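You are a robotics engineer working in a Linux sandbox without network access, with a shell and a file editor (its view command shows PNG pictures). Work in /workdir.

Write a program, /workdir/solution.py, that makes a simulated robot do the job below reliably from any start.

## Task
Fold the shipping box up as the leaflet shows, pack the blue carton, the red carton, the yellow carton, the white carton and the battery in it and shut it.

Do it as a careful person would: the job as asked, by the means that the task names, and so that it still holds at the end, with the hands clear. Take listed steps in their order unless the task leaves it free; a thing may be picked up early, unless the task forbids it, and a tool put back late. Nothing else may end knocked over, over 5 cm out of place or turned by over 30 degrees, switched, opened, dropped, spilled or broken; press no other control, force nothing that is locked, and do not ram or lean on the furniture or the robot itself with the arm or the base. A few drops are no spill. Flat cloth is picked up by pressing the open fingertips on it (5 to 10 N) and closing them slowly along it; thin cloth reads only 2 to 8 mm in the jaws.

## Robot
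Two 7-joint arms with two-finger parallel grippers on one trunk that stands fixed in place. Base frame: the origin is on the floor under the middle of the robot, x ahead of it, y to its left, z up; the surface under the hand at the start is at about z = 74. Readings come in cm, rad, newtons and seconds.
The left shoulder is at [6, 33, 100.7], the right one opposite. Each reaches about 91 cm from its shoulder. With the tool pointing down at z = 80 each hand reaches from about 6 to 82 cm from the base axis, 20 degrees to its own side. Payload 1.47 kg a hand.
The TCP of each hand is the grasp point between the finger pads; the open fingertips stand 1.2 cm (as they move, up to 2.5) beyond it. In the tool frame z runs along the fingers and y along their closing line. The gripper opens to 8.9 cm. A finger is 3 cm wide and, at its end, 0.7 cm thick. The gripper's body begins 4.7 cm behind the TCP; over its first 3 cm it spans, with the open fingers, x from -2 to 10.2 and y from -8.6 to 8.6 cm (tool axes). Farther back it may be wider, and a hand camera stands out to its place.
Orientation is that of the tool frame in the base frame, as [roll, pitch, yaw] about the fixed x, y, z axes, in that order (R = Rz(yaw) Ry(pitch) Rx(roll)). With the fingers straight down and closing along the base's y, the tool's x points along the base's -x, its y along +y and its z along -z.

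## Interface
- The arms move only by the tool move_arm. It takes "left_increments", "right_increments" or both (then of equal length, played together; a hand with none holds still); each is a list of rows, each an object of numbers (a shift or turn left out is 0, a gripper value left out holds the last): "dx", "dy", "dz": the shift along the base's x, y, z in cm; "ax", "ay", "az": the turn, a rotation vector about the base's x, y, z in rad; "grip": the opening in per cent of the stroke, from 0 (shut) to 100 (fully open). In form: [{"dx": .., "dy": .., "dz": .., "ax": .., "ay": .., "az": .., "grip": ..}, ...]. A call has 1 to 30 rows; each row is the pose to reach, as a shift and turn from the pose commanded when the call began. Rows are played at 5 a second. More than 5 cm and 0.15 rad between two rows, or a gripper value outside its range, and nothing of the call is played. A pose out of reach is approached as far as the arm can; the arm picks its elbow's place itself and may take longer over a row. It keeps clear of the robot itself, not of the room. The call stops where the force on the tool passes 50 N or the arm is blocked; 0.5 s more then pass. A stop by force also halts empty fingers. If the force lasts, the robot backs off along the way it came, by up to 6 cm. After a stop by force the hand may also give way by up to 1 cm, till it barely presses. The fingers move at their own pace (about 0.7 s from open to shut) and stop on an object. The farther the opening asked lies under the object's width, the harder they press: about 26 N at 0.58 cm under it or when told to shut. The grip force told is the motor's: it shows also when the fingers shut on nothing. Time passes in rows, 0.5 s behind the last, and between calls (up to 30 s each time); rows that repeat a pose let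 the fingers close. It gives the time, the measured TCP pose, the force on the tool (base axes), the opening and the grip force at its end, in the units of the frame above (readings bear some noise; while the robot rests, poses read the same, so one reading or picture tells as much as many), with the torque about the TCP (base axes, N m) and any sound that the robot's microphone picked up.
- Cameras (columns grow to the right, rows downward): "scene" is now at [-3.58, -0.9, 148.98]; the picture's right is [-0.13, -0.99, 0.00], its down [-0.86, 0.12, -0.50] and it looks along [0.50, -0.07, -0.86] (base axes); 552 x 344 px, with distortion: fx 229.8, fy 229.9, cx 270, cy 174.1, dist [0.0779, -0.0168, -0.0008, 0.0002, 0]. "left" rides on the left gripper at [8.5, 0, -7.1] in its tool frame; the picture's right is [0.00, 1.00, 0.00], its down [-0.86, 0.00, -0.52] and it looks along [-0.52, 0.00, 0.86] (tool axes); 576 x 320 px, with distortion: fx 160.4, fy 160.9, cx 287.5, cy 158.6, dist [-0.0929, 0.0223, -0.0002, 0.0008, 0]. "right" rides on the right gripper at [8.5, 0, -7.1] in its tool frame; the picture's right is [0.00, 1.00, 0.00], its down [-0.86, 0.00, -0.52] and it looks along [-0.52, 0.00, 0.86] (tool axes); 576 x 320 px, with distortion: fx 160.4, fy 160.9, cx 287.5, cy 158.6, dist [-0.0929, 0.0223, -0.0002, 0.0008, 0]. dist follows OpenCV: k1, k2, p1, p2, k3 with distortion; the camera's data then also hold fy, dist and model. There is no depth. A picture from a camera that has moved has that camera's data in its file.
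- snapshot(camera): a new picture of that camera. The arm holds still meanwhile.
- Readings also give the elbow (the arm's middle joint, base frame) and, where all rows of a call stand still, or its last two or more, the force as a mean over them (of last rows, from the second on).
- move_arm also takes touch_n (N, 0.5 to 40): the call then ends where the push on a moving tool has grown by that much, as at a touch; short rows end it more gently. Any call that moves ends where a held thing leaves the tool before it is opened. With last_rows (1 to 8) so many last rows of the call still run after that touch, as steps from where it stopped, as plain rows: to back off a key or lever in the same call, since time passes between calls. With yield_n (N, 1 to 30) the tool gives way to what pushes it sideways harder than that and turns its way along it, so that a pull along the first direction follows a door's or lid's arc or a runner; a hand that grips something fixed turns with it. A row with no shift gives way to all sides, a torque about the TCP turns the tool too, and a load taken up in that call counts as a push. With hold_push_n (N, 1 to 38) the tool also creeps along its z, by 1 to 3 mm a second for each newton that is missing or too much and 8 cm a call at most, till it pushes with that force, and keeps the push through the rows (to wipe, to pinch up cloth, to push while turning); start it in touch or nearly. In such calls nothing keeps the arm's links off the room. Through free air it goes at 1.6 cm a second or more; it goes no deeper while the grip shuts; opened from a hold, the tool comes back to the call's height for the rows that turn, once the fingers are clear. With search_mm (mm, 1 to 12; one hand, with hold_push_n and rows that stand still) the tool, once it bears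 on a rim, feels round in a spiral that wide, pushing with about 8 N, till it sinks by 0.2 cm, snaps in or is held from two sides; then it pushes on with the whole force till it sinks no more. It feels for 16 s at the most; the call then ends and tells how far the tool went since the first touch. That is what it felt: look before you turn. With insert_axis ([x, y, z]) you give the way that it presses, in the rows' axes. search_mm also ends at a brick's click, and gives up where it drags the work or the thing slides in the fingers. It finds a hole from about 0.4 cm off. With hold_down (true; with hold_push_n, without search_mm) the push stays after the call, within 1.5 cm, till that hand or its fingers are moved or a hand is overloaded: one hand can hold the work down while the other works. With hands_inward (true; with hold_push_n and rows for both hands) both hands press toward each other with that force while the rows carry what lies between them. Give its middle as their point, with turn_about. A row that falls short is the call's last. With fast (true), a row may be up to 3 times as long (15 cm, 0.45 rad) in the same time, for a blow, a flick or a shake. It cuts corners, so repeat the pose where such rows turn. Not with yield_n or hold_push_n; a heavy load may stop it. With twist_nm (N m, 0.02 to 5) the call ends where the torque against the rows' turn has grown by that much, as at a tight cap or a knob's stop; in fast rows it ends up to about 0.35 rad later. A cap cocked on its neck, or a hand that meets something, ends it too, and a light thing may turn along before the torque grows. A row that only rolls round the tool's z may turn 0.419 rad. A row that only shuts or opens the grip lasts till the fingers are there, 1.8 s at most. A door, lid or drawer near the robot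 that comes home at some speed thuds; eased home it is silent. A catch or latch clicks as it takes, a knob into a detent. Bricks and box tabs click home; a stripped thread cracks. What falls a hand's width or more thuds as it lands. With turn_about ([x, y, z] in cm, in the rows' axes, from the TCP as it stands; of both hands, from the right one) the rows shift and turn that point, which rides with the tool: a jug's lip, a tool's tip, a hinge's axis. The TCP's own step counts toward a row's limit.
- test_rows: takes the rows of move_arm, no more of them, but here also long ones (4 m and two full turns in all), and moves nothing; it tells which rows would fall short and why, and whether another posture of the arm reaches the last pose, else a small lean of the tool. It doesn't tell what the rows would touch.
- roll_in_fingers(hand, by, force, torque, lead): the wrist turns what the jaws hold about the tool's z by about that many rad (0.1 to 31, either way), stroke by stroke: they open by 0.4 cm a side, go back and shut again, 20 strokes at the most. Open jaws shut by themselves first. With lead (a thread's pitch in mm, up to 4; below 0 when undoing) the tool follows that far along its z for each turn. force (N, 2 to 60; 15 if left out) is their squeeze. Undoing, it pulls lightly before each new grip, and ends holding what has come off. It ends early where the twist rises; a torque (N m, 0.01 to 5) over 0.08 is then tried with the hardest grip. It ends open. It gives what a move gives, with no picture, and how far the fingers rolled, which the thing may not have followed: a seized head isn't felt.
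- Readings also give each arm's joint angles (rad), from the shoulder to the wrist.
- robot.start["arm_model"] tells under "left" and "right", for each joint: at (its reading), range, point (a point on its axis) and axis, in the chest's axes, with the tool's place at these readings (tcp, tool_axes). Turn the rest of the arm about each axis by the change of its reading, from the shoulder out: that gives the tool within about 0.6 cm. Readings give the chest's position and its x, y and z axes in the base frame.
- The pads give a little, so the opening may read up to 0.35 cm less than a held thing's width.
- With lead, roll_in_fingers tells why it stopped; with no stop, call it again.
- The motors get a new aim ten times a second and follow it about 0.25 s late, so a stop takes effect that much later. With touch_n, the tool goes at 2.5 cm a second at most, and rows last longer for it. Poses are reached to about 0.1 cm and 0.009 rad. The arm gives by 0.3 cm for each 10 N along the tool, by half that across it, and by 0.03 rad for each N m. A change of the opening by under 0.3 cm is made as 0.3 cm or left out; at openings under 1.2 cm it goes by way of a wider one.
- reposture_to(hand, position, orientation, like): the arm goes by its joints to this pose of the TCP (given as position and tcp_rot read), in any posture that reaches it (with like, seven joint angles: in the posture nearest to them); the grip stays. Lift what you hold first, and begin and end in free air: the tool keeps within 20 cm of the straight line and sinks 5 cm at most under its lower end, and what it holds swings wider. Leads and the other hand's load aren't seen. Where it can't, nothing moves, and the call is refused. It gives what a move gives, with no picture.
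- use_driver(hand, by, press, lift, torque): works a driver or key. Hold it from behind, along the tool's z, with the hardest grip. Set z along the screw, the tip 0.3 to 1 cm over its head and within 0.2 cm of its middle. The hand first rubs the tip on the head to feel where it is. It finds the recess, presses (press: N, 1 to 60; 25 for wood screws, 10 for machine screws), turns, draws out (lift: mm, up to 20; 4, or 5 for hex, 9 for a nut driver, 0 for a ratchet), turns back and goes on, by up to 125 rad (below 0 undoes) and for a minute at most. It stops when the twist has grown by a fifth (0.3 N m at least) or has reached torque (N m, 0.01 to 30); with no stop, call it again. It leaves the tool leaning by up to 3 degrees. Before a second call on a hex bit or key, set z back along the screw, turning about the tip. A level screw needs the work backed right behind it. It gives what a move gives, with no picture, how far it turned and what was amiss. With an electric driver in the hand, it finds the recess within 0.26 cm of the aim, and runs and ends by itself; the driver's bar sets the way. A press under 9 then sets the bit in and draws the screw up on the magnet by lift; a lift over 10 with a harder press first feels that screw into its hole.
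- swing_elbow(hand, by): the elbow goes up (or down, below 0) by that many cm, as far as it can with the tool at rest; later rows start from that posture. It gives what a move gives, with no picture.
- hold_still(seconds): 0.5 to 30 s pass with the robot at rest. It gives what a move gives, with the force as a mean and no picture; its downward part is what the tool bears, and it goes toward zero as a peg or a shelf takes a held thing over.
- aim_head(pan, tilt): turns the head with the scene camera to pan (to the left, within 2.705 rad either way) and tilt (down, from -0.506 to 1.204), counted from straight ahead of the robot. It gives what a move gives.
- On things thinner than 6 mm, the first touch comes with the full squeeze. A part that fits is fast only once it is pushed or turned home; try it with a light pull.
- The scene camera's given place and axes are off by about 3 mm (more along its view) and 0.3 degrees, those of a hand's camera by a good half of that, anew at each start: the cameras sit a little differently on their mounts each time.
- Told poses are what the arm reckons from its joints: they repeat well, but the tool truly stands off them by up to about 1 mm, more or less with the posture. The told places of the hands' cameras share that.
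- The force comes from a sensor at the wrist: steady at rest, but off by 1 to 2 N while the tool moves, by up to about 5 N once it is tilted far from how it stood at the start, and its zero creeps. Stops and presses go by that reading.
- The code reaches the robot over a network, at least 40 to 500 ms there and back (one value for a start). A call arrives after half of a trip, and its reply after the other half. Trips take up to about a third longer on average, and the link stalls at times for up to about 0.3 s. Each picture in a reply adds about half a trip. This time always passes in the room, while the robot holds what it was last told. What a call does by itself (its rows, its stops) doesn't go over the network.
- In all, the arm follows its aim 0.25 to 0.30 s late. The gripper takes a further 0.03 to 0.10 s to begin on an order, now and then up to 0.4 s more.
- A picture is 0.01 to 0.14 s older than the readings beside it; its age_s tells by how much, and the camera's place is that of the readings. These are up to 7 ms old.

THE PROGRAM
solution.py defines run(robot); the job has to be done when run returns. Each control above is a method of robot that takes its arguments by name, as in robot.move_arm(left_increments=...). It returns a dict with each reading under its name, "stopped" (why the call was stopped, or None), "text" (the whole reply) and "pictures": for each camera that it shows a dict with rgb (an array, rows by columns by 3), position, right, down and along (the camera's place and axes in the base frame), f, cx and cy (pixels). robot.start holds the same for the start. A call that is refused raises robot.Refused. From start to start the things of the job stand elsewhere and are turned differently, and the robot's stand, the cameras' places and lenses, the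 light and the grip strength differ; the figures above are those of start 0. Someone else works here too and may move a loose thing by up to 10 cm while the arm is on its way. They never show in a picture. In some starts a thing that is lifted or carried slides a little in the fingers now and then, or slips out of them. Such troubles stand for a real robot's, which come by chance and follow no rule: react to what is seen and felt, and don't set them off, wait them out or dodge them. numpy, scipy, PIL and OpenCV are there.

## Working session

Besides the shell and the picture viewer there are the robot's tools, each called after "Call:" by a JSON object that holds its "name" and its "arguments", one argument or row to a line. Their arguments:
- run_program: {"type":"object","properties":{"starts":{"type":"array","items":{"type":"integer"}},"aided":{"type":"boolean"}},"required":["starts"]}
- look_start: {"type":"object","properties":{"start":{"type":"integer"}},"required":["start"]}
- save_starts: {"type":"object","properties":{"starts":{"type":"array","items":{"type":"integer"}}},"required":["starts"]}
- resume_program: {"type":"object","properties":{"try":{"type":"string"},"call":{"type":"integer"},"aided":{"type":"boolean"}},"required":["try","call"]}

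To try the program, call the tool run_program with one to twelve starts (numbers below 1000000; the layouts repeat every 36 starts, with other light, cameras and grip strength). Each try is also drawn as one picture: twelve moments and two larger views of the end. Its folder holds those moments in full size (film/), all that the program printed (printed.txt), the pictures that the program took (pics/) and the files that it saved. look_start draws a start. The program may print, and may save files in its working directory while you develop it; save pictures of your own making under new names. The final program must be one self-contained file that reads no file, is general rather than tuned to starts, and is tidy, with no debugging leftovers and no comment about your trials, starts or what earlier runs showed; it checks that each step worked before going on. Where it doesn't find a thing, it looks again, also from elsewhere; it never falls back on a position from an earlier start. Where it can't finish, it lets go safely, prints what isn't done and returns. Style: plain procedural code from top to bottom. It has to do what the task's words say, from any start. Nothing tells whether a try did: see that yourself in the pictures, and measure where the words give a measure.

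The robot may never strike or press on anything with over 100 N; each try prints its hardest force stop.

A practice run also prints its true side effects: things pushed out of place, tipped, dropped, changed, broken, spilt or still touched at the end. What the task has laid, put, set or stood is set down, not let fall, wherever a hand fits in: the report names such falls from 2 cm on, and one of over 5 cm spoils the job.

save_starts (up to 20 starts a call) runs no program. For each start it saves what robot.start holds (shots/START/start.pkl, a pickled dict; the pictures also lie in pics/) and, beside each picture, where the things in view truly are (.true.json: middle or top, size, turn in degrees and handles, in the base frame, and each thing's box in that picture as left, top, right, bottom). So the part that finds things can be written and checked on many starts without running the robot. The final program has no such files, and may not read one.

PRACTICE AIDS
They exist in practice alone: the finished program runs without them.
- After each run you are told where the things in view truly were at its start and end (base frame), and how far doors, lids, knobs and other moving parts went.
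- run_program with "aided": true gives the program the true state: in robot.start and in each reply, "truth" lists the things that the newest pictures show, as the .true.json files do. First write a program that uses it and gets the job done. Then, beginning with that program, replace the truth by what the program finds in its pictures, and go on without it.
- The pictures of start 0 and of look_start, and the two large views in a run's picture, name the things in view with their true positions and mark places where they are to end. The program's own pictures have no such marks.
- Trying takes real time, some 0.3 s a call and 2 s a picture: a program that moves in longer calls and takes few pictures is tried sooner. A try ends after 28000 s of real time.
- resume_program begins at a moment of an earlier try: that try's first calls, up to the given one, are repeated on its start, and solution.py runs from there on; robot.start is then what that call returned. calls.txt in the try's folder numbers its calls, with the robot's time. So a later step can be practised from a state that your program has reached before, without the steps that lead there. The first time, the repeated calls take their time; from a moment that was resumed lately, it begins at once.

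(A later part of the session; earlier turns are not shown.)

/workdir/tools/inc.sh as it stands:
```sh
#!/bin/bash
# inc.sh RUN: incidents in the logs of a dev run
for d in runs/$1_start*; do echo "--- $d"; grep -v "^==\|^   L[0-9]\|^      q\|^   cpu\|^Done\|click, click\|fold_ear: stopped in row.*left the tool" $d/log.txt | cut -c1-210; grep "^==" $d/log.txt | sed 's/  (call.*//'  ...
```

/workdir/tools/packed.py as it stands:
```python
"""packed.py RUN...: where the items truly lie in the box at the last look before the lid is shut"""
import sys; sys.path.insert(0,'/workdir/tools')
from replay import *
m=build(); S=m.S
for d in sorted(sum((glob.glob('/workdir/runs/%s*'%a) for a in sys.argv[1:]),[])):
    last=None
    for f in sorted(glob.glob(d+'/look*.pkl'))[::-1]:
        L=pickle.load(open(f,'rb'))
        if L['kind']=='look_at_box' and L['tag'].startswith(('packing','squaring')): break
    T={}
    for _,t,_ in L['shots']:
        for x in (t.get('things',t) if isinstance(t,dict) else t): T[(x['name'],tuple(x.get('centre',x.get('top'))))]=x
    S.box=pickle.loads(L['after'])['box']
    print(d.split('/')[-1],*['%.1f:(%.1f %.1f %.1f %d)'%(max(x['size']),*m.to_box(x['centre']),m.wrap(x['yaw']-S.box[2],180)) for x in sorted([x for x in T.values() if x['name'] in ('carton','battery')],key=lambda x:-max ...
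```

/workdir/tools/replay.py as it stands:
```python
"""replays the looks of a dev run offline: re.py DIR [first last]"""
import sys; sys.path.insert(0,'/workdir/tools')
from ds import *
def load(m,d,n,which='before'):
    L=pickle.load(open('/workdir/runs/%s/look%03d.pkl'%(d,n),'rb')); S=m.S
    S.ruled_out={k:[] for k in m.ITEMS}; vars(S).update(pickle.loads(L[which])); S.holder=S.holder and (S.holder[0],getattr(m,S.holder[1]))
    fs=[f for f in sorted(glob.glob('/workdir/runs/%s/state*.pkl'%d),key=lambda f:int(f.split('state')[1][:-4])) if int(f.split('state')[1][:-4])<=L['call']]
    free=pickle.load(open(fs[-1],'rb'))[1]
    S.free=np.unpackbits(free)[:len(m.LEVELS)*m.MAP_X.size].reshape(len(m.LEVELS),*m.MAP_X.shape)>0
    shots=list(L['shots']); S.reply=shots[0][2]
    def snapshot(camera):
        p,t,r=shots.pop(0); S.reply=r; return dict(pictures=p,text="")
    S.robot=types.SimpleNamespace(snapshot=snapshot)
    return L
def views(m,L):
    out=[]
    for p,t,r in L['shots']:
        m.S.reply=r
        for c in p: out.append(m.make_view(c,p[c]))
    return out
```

Call:
{"name": "run_program", "arguments": {
  "starts": [315,351,387,338,356,85],
  "aided": true
}}

```text
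start 315: the program ran to its end; ended at 684 s after 331 calls; force stops 0; side effects: none; picture: runs/088_start315/film.png
truly, at the start (base frame, cm): shipping box middle [45.8, -0.6, 74.1], turned -93.0 degrees; carton middle [41.4, -27.5, 75.0], turned 46.0 degrees; shipping box inside top [46.0, -0.6, 74.3], turned -93.0 degrees; carton middle [44.7, 26.0, 75.0], turned 125.0 degrees; carton middle [55.5, -27.0, 74.9], turned 126.0 degrees; carton middle [59.6, 17.8, 75.0], turned 154.0 degrees; battery middle [57.7, 24.2, 74.8], turned -97.0 degrees; shipping box right side middle [45.1, -12.1, 74.1], turned to 0.0 degrees (shut 90.0, open 0.0); shipping box right back ear middle [54.7, -12.6, 74.1], turned to 0.0 degrees (shut 90.0, open 0.0); shipping box left side middle [46.5, 11.0, 74.1], turned to 0.0 degrees (shut 90.0, open 0.0); shipping box left front ear middle [36.8, 11.5, 74.1], turned to -0.0 degrees (shut 90.0, open 0.0); shipping box right front ear middle [35.4, -11.5, 74.1], turned to -0.0 degrees (shut 90.0, open 0.0); polish bottle middle [44.2, 37.0, 78.4], turned -90.0 degrees; shipping box left back ear middle [56.0, 10.4, 74.1], turned to 0.0 degrees (shut 90.0, open 0.0); shipping box right lid wing middle [64.1, -12.1, 74.1], turned to 0.0 degrees (shut 90.0, open 0.0); shipping box front wall middle [36.3, 0.0, 74.1], turned to -0.0 degrees (shut 90.0, open 0.0)
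truly, at the end (base frame, cm): shipping box inside top [42.0, -2.6, 74.3], turned -90.0 degrees; shipping box right lid wing middle [42.0, -11.3, 76.9], turned to 87.8 degrees (shut 90.0, open 0.0); shipping box right side middle [41.8, -11.7, 76.6], turned to 90.1 degrees (shut 90.0, open 0.0); shipping box left lid wing middle [42.0, 6.2, 76.9], turned to 87.8 degrees (shut 90.0, open 0.0); shipping box left side middle [41.8, 6.6, 76.6], turned to 89.8 degrees (shut 90.0, open 0.0); polish bottle middle [44.2, 37.0, 78.4], turned -90.0 degrees; shipping box lid middle [42.2, -2.6, 78.7], turned to 91.4 degrees (shut 90.0, open 0.0); shipping box wall top middle [34.9, -2.5, 79.0], turned to 78.4 degrees (shut 90.0, open 0.0); shipping box inner wall middle [35.3, -2.5, 76.7], turned to 100.6 degrees (shut 90.0, open 0.0); shipping box back wall middle [48.9, -2.6, 76.6], turned to 90.6 degrees (shut 90.0, open 0.0); shipping box lid flap middle [35.6, -2.5, 76.5], turned to 89.0 degrees (shut 90.0, open 0.0); shipping box front wall middle [34.6, -2.5, 76.6], turned to 89.5 degrees (shut 90.0, open 0.0); pick tin middle [37.2, 40.5, 75.4], turned -90.0 degrees; oil bottle middle [44.2, 43.5, 77.8], turned -90.0 degrees; duster middle [59.8, 41.1, 76.0], its own corners [[53.4, 48.3, 76.8], [58.5, 40.3, 74.1], [56.8, 35.9, 75.9], [65.0, 49.0, 74.1]], 26% lying open; fret eraser middle [37.2, 48.5, 75.5], turned 0.0 degrees
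truly, parts that move: shipping box right side turns from 90 (shut) to 0 (open) degrees: 0 at the start, 0 to 141.1 on the way, 90.1 at the end; shipping box right back ear turns from 90 (shut) to 0 (open) degrees: 0 at the start, -13.7 to 166.5 on the way, 95.9 at the end; shipping box left side turns from 90 (shut) to 0 (open) degrees: 0 at the start, 0 to 139.7 on the way, 89.8 at the end; shipping box left front ear turns from 90 (shut) to 0 (open) degrees: -0 at the start, -10.9 to 166.7 on the way, 89.6 at the end; shipping box right front ear turns from 90 (shut) to 0 (open) degrees: -0 at the start, -13.7 to 165.9 on the way, 89.6 at the end; shipping box left back ear turns from 90 (shut) to 0 (open) degrees: 0 at the start, -10.8 to 167 on the way, 96.7 at the end; shipping box right lid wing turns from 90 (shut) to 0 (open) degrees: 0 at the start, 0 to 103.1 on the way, 87.8 at the end; shipping box front wall turns from 90 (shut) to 0 (open) degrees: -0 at the start, -0 to 91.2 on the way, 89.5 at the end
Done: the box is folded, packed and shut.

start 351: the program ran to its end; ended at 636 s after 328 calls; force stops 0; side effects: none; picture: runs/088_start351/film.png
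truly, at the start (base frame, cm): shipping box middle [45.8, -0.6, 74.1], turned -93.0 degrees; carton middle [41.4, -27.5, 75.0], turned 46.0 degrees; shipping box inside top [46.0, -0.6, 74.3], turned -93.0 degrees; carton middle [44.7, 26.0, 75.0], turned 125.0 degrees; carton middle [55.5, -27.0, 74.9], turned 126.0 degrees; carton middle [59.6, 17.8, 75.0], turned 154.0 degrees; battery middle [57.7, 24.2, 74.8], turned -97.0 degrees; polish bottle middle [44.2, 37.0, 78.4], turned -90.0 degrees; shipping box left side middle [46.5, 11.0, 74.1], turned to 0.0 degrees (shut 90.0, open 0.0); shipping box left back ear middle [56.0, 10.4, 74.1], turned to 0.0 degrees (shut 90.0, open 0.0); oil bottle middle [44.2, 43.5, 77.8], turned -90.0 degrees; shipping box left front ear middle [36.8, 11.5, 74.1], turned to -0.0 degrees (shut 90.0, open 0.0); pick tin middle [37.2, 40.5, 75.4], turned -90.0 degrees; duster middle [59.8, 41.1, 76.0], its own corners [[53.4, 48.3, 76.8], [58.5, 40.3, 74.1], [56.8, 35.9, 75.9], [65.0, 49.0, 74.1]], 26% lying open; shipping box right side middle [45.1, -12.1, 74.1], turned to 0.0 degrees (shut 90.0, open 0.0); shipping box left lid wing middle [65.3, 8.8, 74.1], turned to 0.0 degrees (shut 90.0, open 0.0)
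truly, at the end (base frame, cm): shipping box inside top [42.0, -1.9, 74.3], turned -91.0 degrees; shipping box left lid wing middle [42.1, 6.8, 76.9], turned to 87.8 degrees (shut 90.0, open 0.0); shipping box left side middle [41.9, 7.2, 76.6], turned to 90.2 degrees (shut 90.0, open 0.0); shipping box right lid wing middle [41.9, -10.7, 76.9], turned to 87.8 degrees (shut 90.0, open 0.0); shipping box right side middle [41.7, -11.1, 76.6], turned to 90.0 degrees (shut 90.0, open 0.0); polish bottle middle [44.2, 37.0, 78.4], turned -90.0 degrees; shipping box lid middle [42.3, -1.9, 78.7], turned to 91.3 degrees (shut 90.0, open 0.0); shipping box wall top middle [35.0, -1.9, 79.0], turned to 79.4 degrees (shut 90.0, open 0.0); shipping box inner wall middle [35.4, -1.9, 76.7], turned to 99.6 degrees (shut 90.0, open 0.0); shipping box back wall middle [49.0, -2.0, 76.6], turned to 90.7 degrees (shut 90.0, open 0.0); shipping box front wall middle [34.6, -1.9, 76.6], turned to 89.5 degrees (shut 90.0, open 0.0); pick tin middle [37.2, 40.5, 75.4], turned -90.0 degrees; oil bottle middle [44.2, 43.5, 77.8], turned -90.0 degrees; duster middle [59.8, 41.1, 76.0], its own corners [[53.4, 48.3, 76.8], [58.5, 40.3, 74.1], [56.8, 35.9, 75.9], [65.0, 49.0, 74.1]], 26% lying open; fret eraser middle [37.2, 48.5, 75.5], turned 0.0 degrees; lube bottle middle [44.2, 49.5, 77.0], turned -90.0 degrees
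truly, parts that move: shipping box left side turns from 90 (shut) to 0 (open) degrees: 0 at the start, 0 to 140.5 on the way, 90.2 at the end; shipping box left back ear turns from 90 (shut) to 0 (open) degrees: 0 at the start, -12.4 to 166.3 on the way, 95.2 at the end; shipping box left front ear turns from 90 (shut) to 0 (open) degrees: -0 at the start, -12.5 to 166.7 on the way, 89.6 at the end; shipping box right side turns from 90 (shut) to 0 (open) degrees: 0 at the start, 0 to 140.7 on the way, 90 at the end; shipping box left lid wing turns from 90 (shut) to 0 (open) degrees: 0 at the start, 0 to 103.8 on the way, 87.8 at the end; shipping box front wall turns from 90 (shut) to 0 (open) degrees: -0 at the start, -0 to 91.1 on the way, 89.5 at the end; shipping box back wall turns from 90 (shut) to 0 (open) degrees: -0 at the start, -1.7 to 90.7 on the way, 90.7 at the end; shipping box right back ear turns from 90 (shut) to 0 (open) degrees: 0 at the start, -12.9 to 167.5 on the way, 95.8 at the end
Done: the box is folded, packed and shut.

start 387: the program ran to its end; ended at 662 s after 329 calls; force stops 0; side effects: none; picture: runs/088_start387/film.png
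truly, at the start (base frame, cm): shipping box middle [45.8, -0.6, 74.1], turned -93.0 degrees; carton middle [41.4, -27.5, 75.0], turned 46.0 degrees; shipping box inside top [46.0, -0.6, 74.3], turned -93.0 degrees; carton middle [44.7, 26.0, 75.0], turned 125.0 degrees; carton middle [55.5, -27.0, 74.9], turned 126.0 degrees; carton middle [59.6, 17.8, 75.0], turned 154.0 degrees; battery middle [57.7, 24.2, 74.8], turned -97.0 degrees; polish bottle middle [44.2, 37.0, 78.4], turned -90.0 degrees; oil bottle middle [44.2, 43.5, 77.8], turned -90.0 degrees; pick tin middle [37.2, 40.5, 75.4], turned -90.0 degrees; duster middle [59.8, 41.1, 76.0], its own corners [[53.4, 48.3, 76.8], [58.5, 40.3, 74.1], [56.8, 35.9, 75.9], [65.0, 49.0, 74.1]], 26% lying open; shipping box left side middle [46.5, 11.0, 74.1], turned to 0.0 degrees (shut 90.0, open 0.0); shipping box right front ear middle [35.4, -11.5, 74.1], turned to -0.0 degrees (shut 90.0, open 0.0); lube bottle middle [44.2, 49.5, 77.0], turned -90.0 degrees; shipping box left back ear middle [56.0, 10.4, 74.1], turned to 0.0 degrees (shut 90.0, open 0.0); shipping box right side middle [45.1, -12.1, 74.1], turned to 0.0 degrees (shut 90.0, open 0.0)
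truly, at the end (base frame, cm): shipping box inside top [41.8, -2.5, 74.3], turned -90.0 degrees; shipping box left lid wing middle [41.8, 6.2, 76.9], turned to 87.9 degrees (shut 90.0, open 0.0); shipping box left side middle [41.6, 6.6, 76.6], turned to 90.3 degrees (shut 90.0, open 0.0); shipping box right lid wing middle [41.9, -11.3, 76.9], turned to 87.9 degrees (shut 90.0, open 0.0); shipping box right side middle [41.7, -11.7, 76.6], turned to 90.4 degrees (shut 90.0, open 0.0); polish bottle middle [44.2, 37.0, 78.4], turned -90.0 degrees; shipping box lid middle [42.1, -2.5, 78.7], turned to 91.1 degrees (shut 90.0, open 0.0); shipping box wall top middle [34.8, -2.6, 79.0], turned to 79.9 degrees (shut 90.0, open 0.0); shipping box back wall middle [48.8, -2.5, 76.6], turned to 90.7 degrees (shut 90.0, open 0.0); shipping box inner wall middle [35.2, -2.6, 76.7], turned to 99.1 degrees (shut 90.0, open 0.0); shipping box front wall middle [34.5, -2.6, 76.6], turned to 89.5 degrees (shut 90.0, open 0.0); pick tin middle [37.2, 40.5, 75.4], turned -90.0 degrees; oil bottle middle [44.2, 43.5, 77.8], turned -90.0 degrees; duster middle [59.8, 41.1, 76.0], its own corners [[53.4, 48.3, 76.8], [58.5, 40.3, 74.1], [56.8, 35.9, 75.9], [65.0, 49.0, 74.1]], 26% lying open; fret eraser middle [37.2, 48.5, 75.5], turned 0.0 degrees; lube bottle middle [44.2, 49.5, 77.0], turned -90.0 degrees
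truly, parts that move: shipping box left side turns from 90 (shut) to 0 (open) degrees: 0 at the start, 0 to 141.2 on the way, 90.3 at the end; shipping box right front ear turns from 90 (shut) to 0 (open) degrees: -0 at the start, -12.8 to 166.5 on the way, 89.6 at the end; shipping box left back ear turns from 90 (shut) to 0 (open) degrees: 0 at the start, -13.9 to 167.1 on the way, 95.5 at the end; shipping box right side turns from 90 (shut) to 0 (open) degrees: 0 at the start, 0 to 140.7 on the way, 90.4 at the end; shipping box left front ear turns from 90 (shut) to 0 (open) degrees: -0 at the start, -13.9 to 166.3 on the way, 89.6 at the end; shipping box left lid wing turns from 90 (shut) to 0 (open) degrees: 0 at the start, 0 to 103.1 on the way, 87.9 at the end; shipping box front wall turns from 90 (shut) to 0 (open) degrees: -0 at the start, -0 to 91 on the way, 89.5 at the end; shipping box back wall turns from 90 (shut) to 0 (open) degrees: -0 at the start, -1.5 to 90.7 on the way, 90.7 at the end
Done: the box is folded, packed and shut.

start 338: the program ran to its end; ended at 697 s after 347 calls; force stops 0; side effects: none; picture: runs/088_start338/film.png
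truly, at the start (base frame, cm): shipping box middle [51.9, -2.6, 74.1], turned -108.0 degrees; carton middle [50.1, -25.0, 75.0], turned 50.0 degrees; shipping box inside top [52.0, -2.7, 74.3], turned -108.0 degrees; carton middle [47.4, 19.9, 75.0], turned 7.0 degrees; carton middle [36.3, -24.5, 74.9], turned -53.0 degrees; carton middle [42.1, 27.8, 75.0], turned 113.0 degrees; battery middle [65.6, 14.6, 74.8], turned -152.0 degrees; polish bottle middle [44.2, 37.0, 78.4], turned -90.0 degrees; oil bottle middle [44.2, 43.5, 77.8], turned -90.0 degrees; pick tin middle [37.2, 40.5, 75.4], turned -90.0 degrees; shipping box left front ear middle [46.1, 11.4, 74.1], turned to -0.0 degrees (shut 90.0, open 0.0); duster middle [59.8, 41.1, 76.0], its own corners [[53.4, 48.3, 76.8], [58.5, 40.3, 74.1], [56.8, 35.9, 75.9], [65.0, 49.0, 74.1]], 26% lying open; shipping box left side middle [55.4, 8.4, 74.1], turned to 0.0 degrees (shut 90.0, open 0.0); lube bottle middle [44.2, 49.5, 77.0], turned -90.0 degrees; shipping box right side middle [48.3, -13.6, 74.1], turned to 0.0 degrees (shut 90.0, open 0.0); shipping box right front ear middle [39.1, -10.6, 74.1], turned to -0.0 degrees (shut 90.0, open 0.0)
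truly, at the end (base frame, cm): shipping box inside top [42.0, 0.1, 74.3], turned -92.0 degrees; shipping box left lid wing middle [42.2, 8.9, 77.0], turned to 87.8 degrees (shut 90.0, open 0.0); shipping box right lid wing middle [41.7, -8.6, 77.0], turned to 87.8 degrees (shut 90.0, open 0.0); shipping box left side middle [42.0, 9.3, 76.6], turned to 89.8 degrees (shut 90.0, open 0.0); shipping box right side middle [41.5, -9.0, 76.6], turned to 89.8 degrees (shut 90.0, open 0.0); polish bottle middle [44.2, 37.0, 78.4], turned -90.0 degrees; shipping box lid middle [42.2, 0.1, 78.8], turned to 90.8 degrees (shut 90.0, open 0.0); shipping box wall top middle [34.9, 0.3, 79.0], turned to 78.7 degrees (shut 90.0, open 0.0); pick tin middle [37.2, 40.5, 75.4], turned -90.0 degrees; shipping box inner wall middle [35.3, 0.3, 76.7], turned to 100.3 degrees (shut 90.0, open 0.0); shipping box back wall middle [48.9, 0.0, 76.6], turned to 90.7 degrees (shut 90.0, open 0.0); oil bottle middle [44.2, 43.5, 77.8], turned -90.0 degrees; shipping box front wall middle [34.6, 0.3, 76.6], turned to 89.5 degrees (shut 90.0, open 0.0); duster middle [59.8, 41.1, 76.0], its own corners [[53.4, 48.3, 76.8], [58.5, 40.3, 74.1], [56.8, 35.9, 75.9], [65.0, 49.0, 74.1]], 26% lying open; fret eraser middle [37.2, 48.5, 75.5], turned 0.0 degrees; lube bottle middle [44.2, 49.5, 77.0], turned -90.0 degrees
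truly, parts that move: shipping box left front ear turns from 90 (shut) to 0 (open) degrees: -0 at the start, -9.7 to 166.6 on the way, 89.6 at the end; shipping box left side turns from 90 (shut) to 0 (open) degrees: 0 at the start, 0 to 139.2 on the way, 89.8 at the end; shipping box right side turns from 90 (shut) to 0 (open) degrees: 0 at the start, 0 to 140.3 on the way, 89.8 at the end; shipping box right front ear turns from 90 (shut) to 0 (open) degrees: -0 at the start, -12 to 166.1 on the way, 89.6 at the end; shipping box left back ear turns from 90 (shut) to 0 (open) degrees: 0 at the start, -9.6 to 166.8 on the way, 95.6 at the end; shipping box front wall turns from 90 (shut) to 0 (open) degrees: -0 at the start, -0 to 91.2 on the way, 89.5 at the end; shipping box wall top turns from 90 (shut) to 0 (open) degrees: -0 at the start, -0 to 88.5 on the way, 78.7 at the end; shipping box inner wall turns from 90 (shut) to 0 (open) degrees: 0 at the start, 0 to 126 on the way, 100.3 at the end
Done: the box is folded, packed and shut.

start 356: the program ran to its end; ended at 636 s after 347 calls; force stops 0; side effects: none; picture: runs/088_start356/film.png
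truly, at the start (base frame, cm): shipping box middle [45.2, -9.6, 74.1], turned -75.0 degrees; carton middle [52.3, -27.6, 75.0], turned 83.0 degrees; shipping box inside top [45.3, -9.5, 74.3], turned -75.0 degrees; carton middle [34.5, 16.2, 75.0], turned -21.0 degrees; carton middle [67.7, -31.6, 74.9], turned 130.0 degrees; carton middle [45.7, 11.2, 75.0], turned -62.0 degrees; battery middle [48.6, 19.4, 74.8], turned -135.0 degrees; polish bottle middle [39.2, 32.0, 78.4], turned -90.0 degrees; shipping box right front ear middle [38.8, -23.3, 74.1], turned to -0.0 degrees (shut 90.0, open 0.0); shipping box left back ear middle [51.2, 4.1, 74.1], turned to 0.0 degrees (shut 90.0, open 0.0); shipping box right side middle [48.2, -20.7, 74.1], turned to 0.0 degrees (shut 90.0, open 0.0); shipping box left side middle [42.1, 1.6, 74.1], turned to 0.0 degrees (shut 90.0, open 0.0); oil bottle middle [39.2, 38.5, 77.8], turned -90.0 degrees; pick tin middle [32.2, 35.5, 75.4], turned -90.0 degrees; duster middle [54.8, 36.1, 76.0], its own corners [[48.4, 43.3, 76.8], [53.5, 35.3, 74.1], [51.8, 30.9, 75.9], [60.0, 44.0, 74.1]], 26% lying open; shipping box front wall middle [35.9, -12.1, 74.1], turned to -0.0 degrees (shut 90.0, open 0.0)
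truly, at the end (base frame, cm): shipping box inside top [42.5, -0.4, 74.3], turned -91.0 degrees; polish bottle middle [39.2, 32.0, 78.4], turned -90.0 degrees; shipping box right lid wing middle [42.4, -9.2, 76.9], turned to 87.7 degrees (shut 90.0, open 0.0); shipping box right side middle [42.2, -9.6, 76.6], turned to 89.5 degrees (shut 90.0, open 0.0); shipping box left lid wing middle [42.7, 8.3, 76.9], turned to 87.9 degrees (shut 90.0, open 0.0); shipping box left side middle [42.5, 8.7, 76.6], turned to 90.7 degrees (shut 90.0, open 0.0); oil bottle middle [39.2, 38.5, 77.8], turned -90.0 degrees; shipping box lid middle [42.8, -0.4, 78.8], turned to 91.0 degrees (shut 90.0, open 0.0); pick tin middle [32.2, 35.5, 75.4], turned -90.0 degrees; duster middle [54.8, 36.1, 76.0], its own corners [[48.4, 43.3, 76.8], [53.5, 35.3, 74.1], [51.8, 30.9, 75.9], [60.0, 44.0, 74.1]], 26% lying open; shipping box wall top middle [35.5, -0.3, 79.0], turned to 79.7 degrees (shut 90.0, open 0.0); shipping box back wall middle [49.5, -0.5, 76.6], turned to 90.7 degrees (shut 90.0, open 0.0); shipping box inner wall middle [35.9, -0.3, 76.7], turned to 99.3 degrees (shut 90.0, open 0.0); shipping box front wall middle [35.2, -0.3, 76.6], turned to 89.5 degrees (shut 90.0, open 0.0); lube bottle middle [39.2, 44.5, 77.0], turned -90.0 degrees; fret eraser middle [32.2, 43.5, 75.5], turned 0.0 degrees
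truly, parts that move: shipping box right front ear turns from 90 (shut) to 0 (open) degrees: -0 at the start, -11 to 166.8 on the way, 89.6 at the end; shipping box left back ear turns from 90 (shut) to 0 (open) degrees: 0 at the start, -14.8 to 165.6 on the way, 95.1 at the end; shipping box right side turns from 90 (shut) to 0 (open) degrees: 0 at the start, 0 to 139.8 on the way, 89.5 at the end; shipping box left side turns from 90 (shut) to 0 (open) degrees: 0 at the start, 0 to 141.7 on the way, 90.7 at the end; shipping box front wall turns from 90 (shut) to 0 (open) degrees: -0 at the start, -0 to 91.2 on the way, 89.5 at the end; shipping box left lid wing turns from 90 (shut) to 0 (open) degrees: 0 at the start, 0 to 103.4 on the way, 87.9 at the end; shipping box left front ear turns from 90 (shut) to 0 (open) degrees: -0 at the start, -14.9 to 166.2 on the way, 89.6 at the end; shipping box back wall turns from 90 (shut) to 0 (open) degrees: -0 at the start, -1.1 to 90.7 on the way, 90.7 at the end
Done: the box is folded, packed and shut.

start 85: the program ran to its end; ended at 786 s after 365 calls; force stops 0; side effects: none; picture: runs/088_start85/film.png
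truly, at the start (base frame, cm): shipping box middle [54.5, -14.2, 74.1], turned -75.0 degrees; carton middle [61.3, -40.9, 75.0], turned -42.0 degrees; shipping box inside top [54.7, -14.1, 74.3], turned -75.0 degrees; carton middle [77.7, 9.6, 75.0], turned -151.0 degrees; carton middle [67.1, -30.2, 74.9], turned -7.0 degrees; carton middle [50.5, 21.8, 75.0], turned -37.0 degrees; battery middle [65.1, 15.4, 74.8], turned 43.0 degrees; polish bottle middle [44.2, 27.0, 78.4], turned -90.0 degrees; shipping box left side middle [51.5, -3.0, 74.1], turned to 0.0 degrees (shut 90.0, open 0.0); shipping box left front ear middle [42.1, -5.5, 74.1], turned to -0.0 degrees (shut 90.0, open 0.0); shipping box inner wall middle [40.0, -18.1, 74.1], turned to 0.0 degrees (shut 90.0, open 0.0); oil bottle middle [44.2, 33.5, 77.8], turned -90.0 degrees; shipping box wall top middle [42.6, -17.4, 74.1], turned to -0.0 degrees (shut 90.0, open 0.0); pick tin middle [37.2, 30.5, 75.4], turned -90.0 degrees; shipping box left back ear middle [60.7, -0.6, 74.1], turned to 0.0 degrees (shut 90.0, open 0.0); shipping box front wall middle [45.2, -16.7, 74.1], turned to -0.0 degrees (shut 90.0, open 0.0)
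truly, at the end (base frame, cm): shipping box inside top [43.6, -6.3, 74.3], turned -91.0 degrees; polish bottle middle [44.2, 27.0, 78.4], turned -90.0 degrees; shipping box right lid wing middle [43.5, -15.1, 76.9], turned to 87.8 degrees (shut 90.0, open 0.0); shipping box left lid wing middle [43.8, 2.4, 76.9], turned to 87.9 degrees (shut 90.0, open 0.0); shipping box right side middle [43.3, -15.5, 76.6], turned to 89.6 degrees (shut 90.0, open 0.0); shipping box left side middle [43.6, 2.8, 76.6], turned to 90.4 degrees (shut 90.0, open 0.0); oil bottle middle [44.2, 33.5, 77.8], turned -90.0 degrees; pick tin middle [37.2, 30.5, 75.4], turned -90.0 degrees; shipping box lid middle [43.9, -6.3, 78.7], turned to 91.2 degrees (shut 90.0, open 0.0); shipping box wall top middle [36.6, -6.2, 79.0], turned to 77.6 degrees (shut 90.0, open 0.0); shipping box inner wall middle [37.0, -6.2, 76.7], turned to 101.4 degrees (shut 90.0, open 0.0); shipping box back wall middle [50.6, -6.4, 76.6], turned to 90.7 degrees (shut 90.0, open 0.0); shipping box front wall middle [36.3, -6.2, 76.6], turned to 89.6 degrees (shut 90.0, open 0.0); duster middle [59.8, 31.1, 76.0], its own corners [[53.4, 38.3, 76.8], [58.5, 30.3, 74.1], [56.8, 25.9, 75.9], [65.0, 39.0, 74.1]], 26% lying open; lube bottle middle [44.2, 39.5, 77.0], turned -90.0 degrees; fret eraser middle [37.2, 38.5, 75.5], turned 0.0 degrees
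truly, parts that move: shipping box left side turns from 90 (shut) to 0 (open) degrees: 0 at the start, 0 to 140.9 on the way, 90.4 at the end; shipping box left front ear turns from 90 (shut) to 0 (open) degrees: -0 at the start, -13.2 to 167.8 on the way, 89.6 at the end; shipping box inner wall turns from 90 (shut) to 0 (open) degrees: 0 at the start, 0 to 123.7 on the way, 101.4 at the end; shipping box wall top turns from 90 (shut) to 0 (open) degrees: -0 at the start, -0 to 85 on the way, 77.6 at the end; shipping box left back ear turns from 90 (shut) to 0 (open) degrees: 0 at the start, -13.2 to 165.7 on the way, 95.4 at the end; shipping box front wall turns from 90 (shut) to 0 (open) degrees: -0 at the start, -0 to 91.2 on the way, 89.6 at the end; shipping box left lid wing turns from 90 (shut) to 0 (open) degrees: 0 at the start, 0 to 103.6 on the way, 87.9 at the end; shipping box back wall turns from 90 (shut) to 0 (open) degrees: -0 at the start, -2.1 to 90.7 on the way, 90.7 at the end
Done: the box is folded, packed and shut.
```

```bash
cd /workdir; export OMP_NUM_THREADS=1; tools/inc.sh 088 2>&1 | tail -60; cat tools/build.sh
```

```text
--- runs/088_start315
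   NOTE c312 both: stopped in row 3 (right hand): the held thing left the tool
--- runs/088_start338
   NOTE c122 fold_front: stopped in row 1 (left hand): the held thing left the tool
   NOTE c123 play: stopped in row 1 (left hand): the held thing left the tool
--- runs/088_start351
   NOTE c123 fold_front: stopped in row 4 (left hand): the held thing left the tool
--- runs/088_start356
--- runs/088_start387
--- runs/088_start85
packing the items: the red carton has moved
   NOTE c318 carry: stopped in row 5 (left hand): the held thing left the tool
packing the items: stopped in row 5 (left hand): the held thing left the tool; the commanded pose is now the measured one
      7 == packing the items
#!/bin/bash
# build.sh dev|try|final [stop_at]
cd /workdir
MAIN="src/a_motion.py src/b_model.py src/v_vision.py src/c_steps.py"
if [ "$1" = dev ]; then (cat $MAIN; echo; echo "STOP_AT = '$2'"; cat src/x_dev.py) > solution.py; fi
if [ "$1" = try ]; then (cat $MAIN; echo; echo "STOP_AT = '$2'"; cat src/x_dev.py src/y_resume.py src/z_try.py) > solution.py; fi
if [ "$1" = final ]; then cat $MAIN | grep -v "^ *stage(what)$" > solution.py; fi
python -m py_compile solution.py && wc -l solution.py
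```

```bash
cd /workdir; export OMP_NUM_THREADS=1; python tools/packed.py 088 2>&1 | tail -40; wc -l src/*.py
```

```text
088_start315 8.8:(0.3 -5.3 1.3 0) 8.8:(0.5 5.4 1.3 0) 5.8:(1.3 0.3 1.2 89) 5.2:(-2.9 -0.1 1.3 89) 4.8:(5.0 -0.3 1.1 89)
088_start338 8.8:(0.5 -5.4 1.3 0) 8.8:(0.6 5.4 1.3 0) 5.8:(0.6 0.1 1.2 -89) 5.2:(-2.8 -0.3 1.3 -89) 4.8:(4.9 -0.1 1.1 -89)
088_start351 8.8:(0.4 -5.4 1.3 0) 8.8:(0.4 5.4 1.3 0) 5.8:(0.6 0.1 1.2 -89) 5.2:(-2.8 0.1 1.3 89) 4.8:(4.9 -0.1 1.1 -89)
088_start356 8.8:(0.5 -5.4 1.3 0) 8.8:(0.4 5.5 1.3 0) 5.8:(0.6 0.1 1.2 -89) 5.2:(-2.8 -0.1 1.3 -88) 4.8:(4.9 -0.4 1.1 -89)
088_start387 8.8:(0.4 -5.4 1.3 0) 8.8:(0.3 5.4 1.3 0) 5.8:(1.2 0.2 1.2 89) 5.2:(-2.9 -0.0 1.3 -89) 4.8:(4.8 -0.1 1.1 89)
088_start85 8.8:(0.3 -5.4 1.3 0) 8.8:(0.4 5.4 1.3 0) 5.8:(0.9 0.0 1.2 89) 5.2:(-2.9 0.0 1.3 88) 4.8:(4.9 -0.7 1.6 89)
   272 src/a_motion.py
   130 src/b_model.py
   858 src/c_steps.py
   449 src/v_vision.py
   146 src/x_aided.py
   123 src/x_dev.py
    27 src/y_resume.py
    16 src/z_try.py
  2021 total
```

```bash
cd /workdir; cat tools/packed.py; ls runs/088_start85 | head -20; grep -v "^ *$" runs/088_start85/printed.txt | cut -c1-220 | sed -n '/packing the items/,$p' | head -90
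```

```text
"""packed.py RUN...: where the items truly lie in the box at the last look before the lid is shut"""
import sys; sys.path.insert(0,'/workdir/tools')
from replay import *
m=build(); S=m.S
for d in sorted(sum((glob.glob('/workdir/runs/%s*'%a) for a in sys.argv[1:]),[])):
    last=None
    for f in sorted(glob.glob(d+'/look*.pkl'))[::-1]:
        L=pickle.load(open(f,'rb'))
        if L['kind']=='look_at_box' and L['tag'].startswith(('packing','squaring')): break
    T={}
    for _,t,_ in L['shots']:
        for x in (t.get('things',t) if isinstance(t,dict) else t): T[(x['name'],tuple(x.get('centre',x.get('top'))))]=x
    S.box=pickle.loads(L['after'])['box']
    print(d.split('/')[-1],*['%.1f:(%.1f %.1f %.1f %d)'%(max(x['size']),*m.to_box(x['centre']),m.wrap(x['yaw']-S.box[2],180)) for x in sorted([x for x in T.values() if x['name'] in ('carton','battery')],key=lambda x:-max(x['size']))])
calls.txt
film
film.png
log.txt
look001.pkl
look002.pkl
look003.pkl
look004.pkl
look005.pkl
look006.pkl
look007.pkl
look008.pkl
look009.pkl
look010.pkl
look011.pkl
look012.pkl
look013.pkl
look014.pkl
look015.pkl
look016.pkl
```

```bash
cd /workdir; export OMP_NUM_THREADS=1; python tools/proof.py 088; cat tools/proof.py
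```

```text
"""proof.py RUN: packed box (left camera, before shutting) and shut box (scene) of each try."""
import sys, glob, cv2, numpy as np
tiles=[]
for d in sorted(glob.glob('runs/%s_start*'%sys.argv[1])):
    sc=sorted(glob.glob(d+'/pics/*_scene.png')); 
    def crop(f):
        import json
        c=json.load(open(f[:-4]+'.json'))
        im=cv2.imread(f)
        return im,c
    out=[]
    for f in (sc[-3],sc[-1]):
        im,c=crop(f)
        hsv=im.astype(float)
        # centre on the card nearest to the table's middle
        P=np.array([45,-2,76.])-c['position']; A=np.array([c['right'],c['down'],c['along']]); x,y,z=A@P
        u,v=int(c['cx']+c['f']*x/z),int(c['cy']+c['f']*y/z)
        t=im[max(0,v-50):v+40,max(0,u-52):u+53]
        out.append(cv2.resize(t,(210,180),interpolation=cv2.INTER_CUBIC))
    t=np.hstack(out); cv2.putText(t,d.split('start')[1],(2,14),0,0.5,(255,255,255),1); tiles.append(t)
while len(tiles)%3: tiles.append(tiles[0]*0)
cv2.imwrite('view/a.png',np.vstack([np.hstack(tiles[i:i+3]) for i in range(0,len(tiles),3)]))
```

View /workdir/view/a.png

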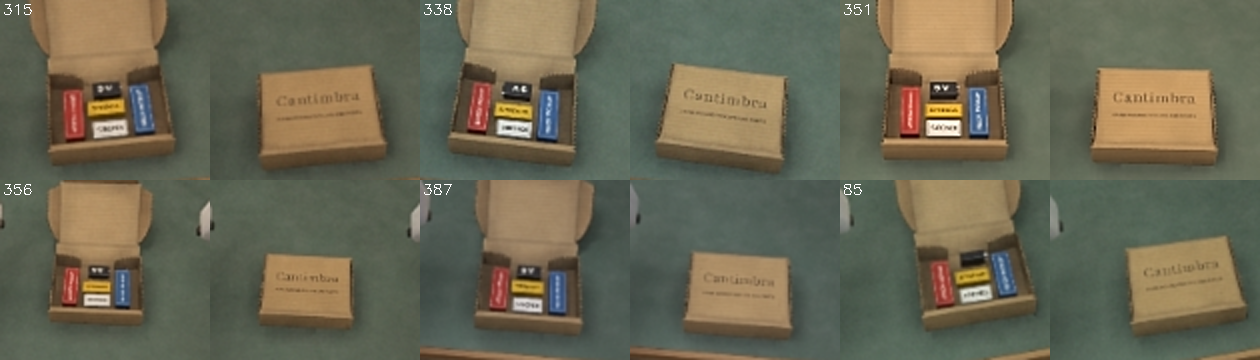

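```bash
cd /workdir; cat runs/088_start85/printed.txt | cut -c1-220; sed -n '/packing the items/,$p' runs/088_start85/log.txt | cut -c1-200 | grep -v "^c[0-9]* play" | tail -150
```

```text
Done: the box is folded, packed and shut.
== packing the items  (call 233, t=516)
   L31 blue carton [ 16.7 -34.6] -42 blu:0.1/0
   L32 blue carton [ 16.6 -34.5] -43 blu:0.2/-0
   L33 blue carton [ 0.2 -5.4] -1 blu:0.2/-1
   L34 box 44.6 -6.4 0 err -0.00 -0.03 0.1 bw=40 flap=62 lbe=93 llw=57 rlw=57
== packing the items  (call 250, t=549)
   L35 red carton [33.1 16.1] 29 red:0.1/-0
   L36 red carton [34.1 22.8] 28 red:1.0/-0
packing the items: the red carton has moved
   L37 box 44.6 -6.4 0 err -0.02 -0.03 0.1 bw=40 flap=61 lbe=93 llw=57 rlw=57
== packing the items  (call 261, t=569)
   L38 red carton [34.6 24.8] 28 red:0.1/0
   L39 red carton [34.5 24.6] 27 red:0.1/-0
   L40 red carton [0.3 5.4] 0 red:0.1/0
   L41 box 44.6 -6.4 0 err -0.01 -0.04 0.1 bw=40 flap=62 lbe=93 llw=57 rlw=57
== packing the items  (call 278, t=603)
   L42 yellow carton [ 22.5 -23.8] -8 yel:0.1/-1
   L43 yellow carton [ 22.3 -23.8] -8 yel:0.2/-1
   L44 yellow carton [ 1.1 -0.2] -90 yel:0.3/0
   L45 box 44.6 -6.4 -0 err -0.02 -0.01 -0.0 bw=40 flap=62 lbe=93 llw=57 rlw=57
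== packing the items  (call 294, t=637)
   L46 white carton [ 5.8 28.3] -40 whi:0.1/-3
   L47 white carton [ 6.  28.3] -33 whi:0.1/4
   L48 white carton [-2.9  0.3] 87 whi:0.3/-2
   L49 box 44.6 -6.4 0 err 0.01 -0.03 0.1 bw=40 flap=62 lbe=93 llw=57 rlw=57
== packing the items  (call 310, t=668)
   L50 battery [20.4 22.1] 46 bat:0.3/3
   L51 battery [20.4 21.7] 41 bat:0.2/-1
   NOTE c318 carry: stopped in row 5 (left hand): the held thing left the tool
packing the items: stopped in row 5 (left hand): the held thing left the tool; the commanded pose is now the measured one
   L52 box 44.6 -6.4 0 err 0.00 -0.03 0.1 bw=40 flap=63 lbe=93 llw=57 rlw=57
== packing the items  (call 325, t=693)
   L53 battery [21.1 21.7] 40 bat:0.0/-2
   L54 battery [20.5 21.2] 44 bat:0.8/2
   L55 battery [4.9 0.2] -86 bat:0.8/4
   L56 box 44.6 -6.4 0 err -0.04 -0.04 0.1 bw=40 flap=61 lbe=93 llw=58 rlw=57 bat:0.8/4
== lowering the wings into the box  (call 341, t=733)
   L57 box 43.7 -6.4 -0 err -0.05 0.03 -0.1 bw=89 l=58 flap=62 lbe=93 rlw=91 bat:0.9/4
== tucking in the flap  (call 352, t=756)
   L58 box 43.4 -6.3 -1 err -0.09 0.01 0.1 bw=89 l=93 lbe=93 rlw=91
Done: the box is folded, packed and shut.
   cpu 43
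```

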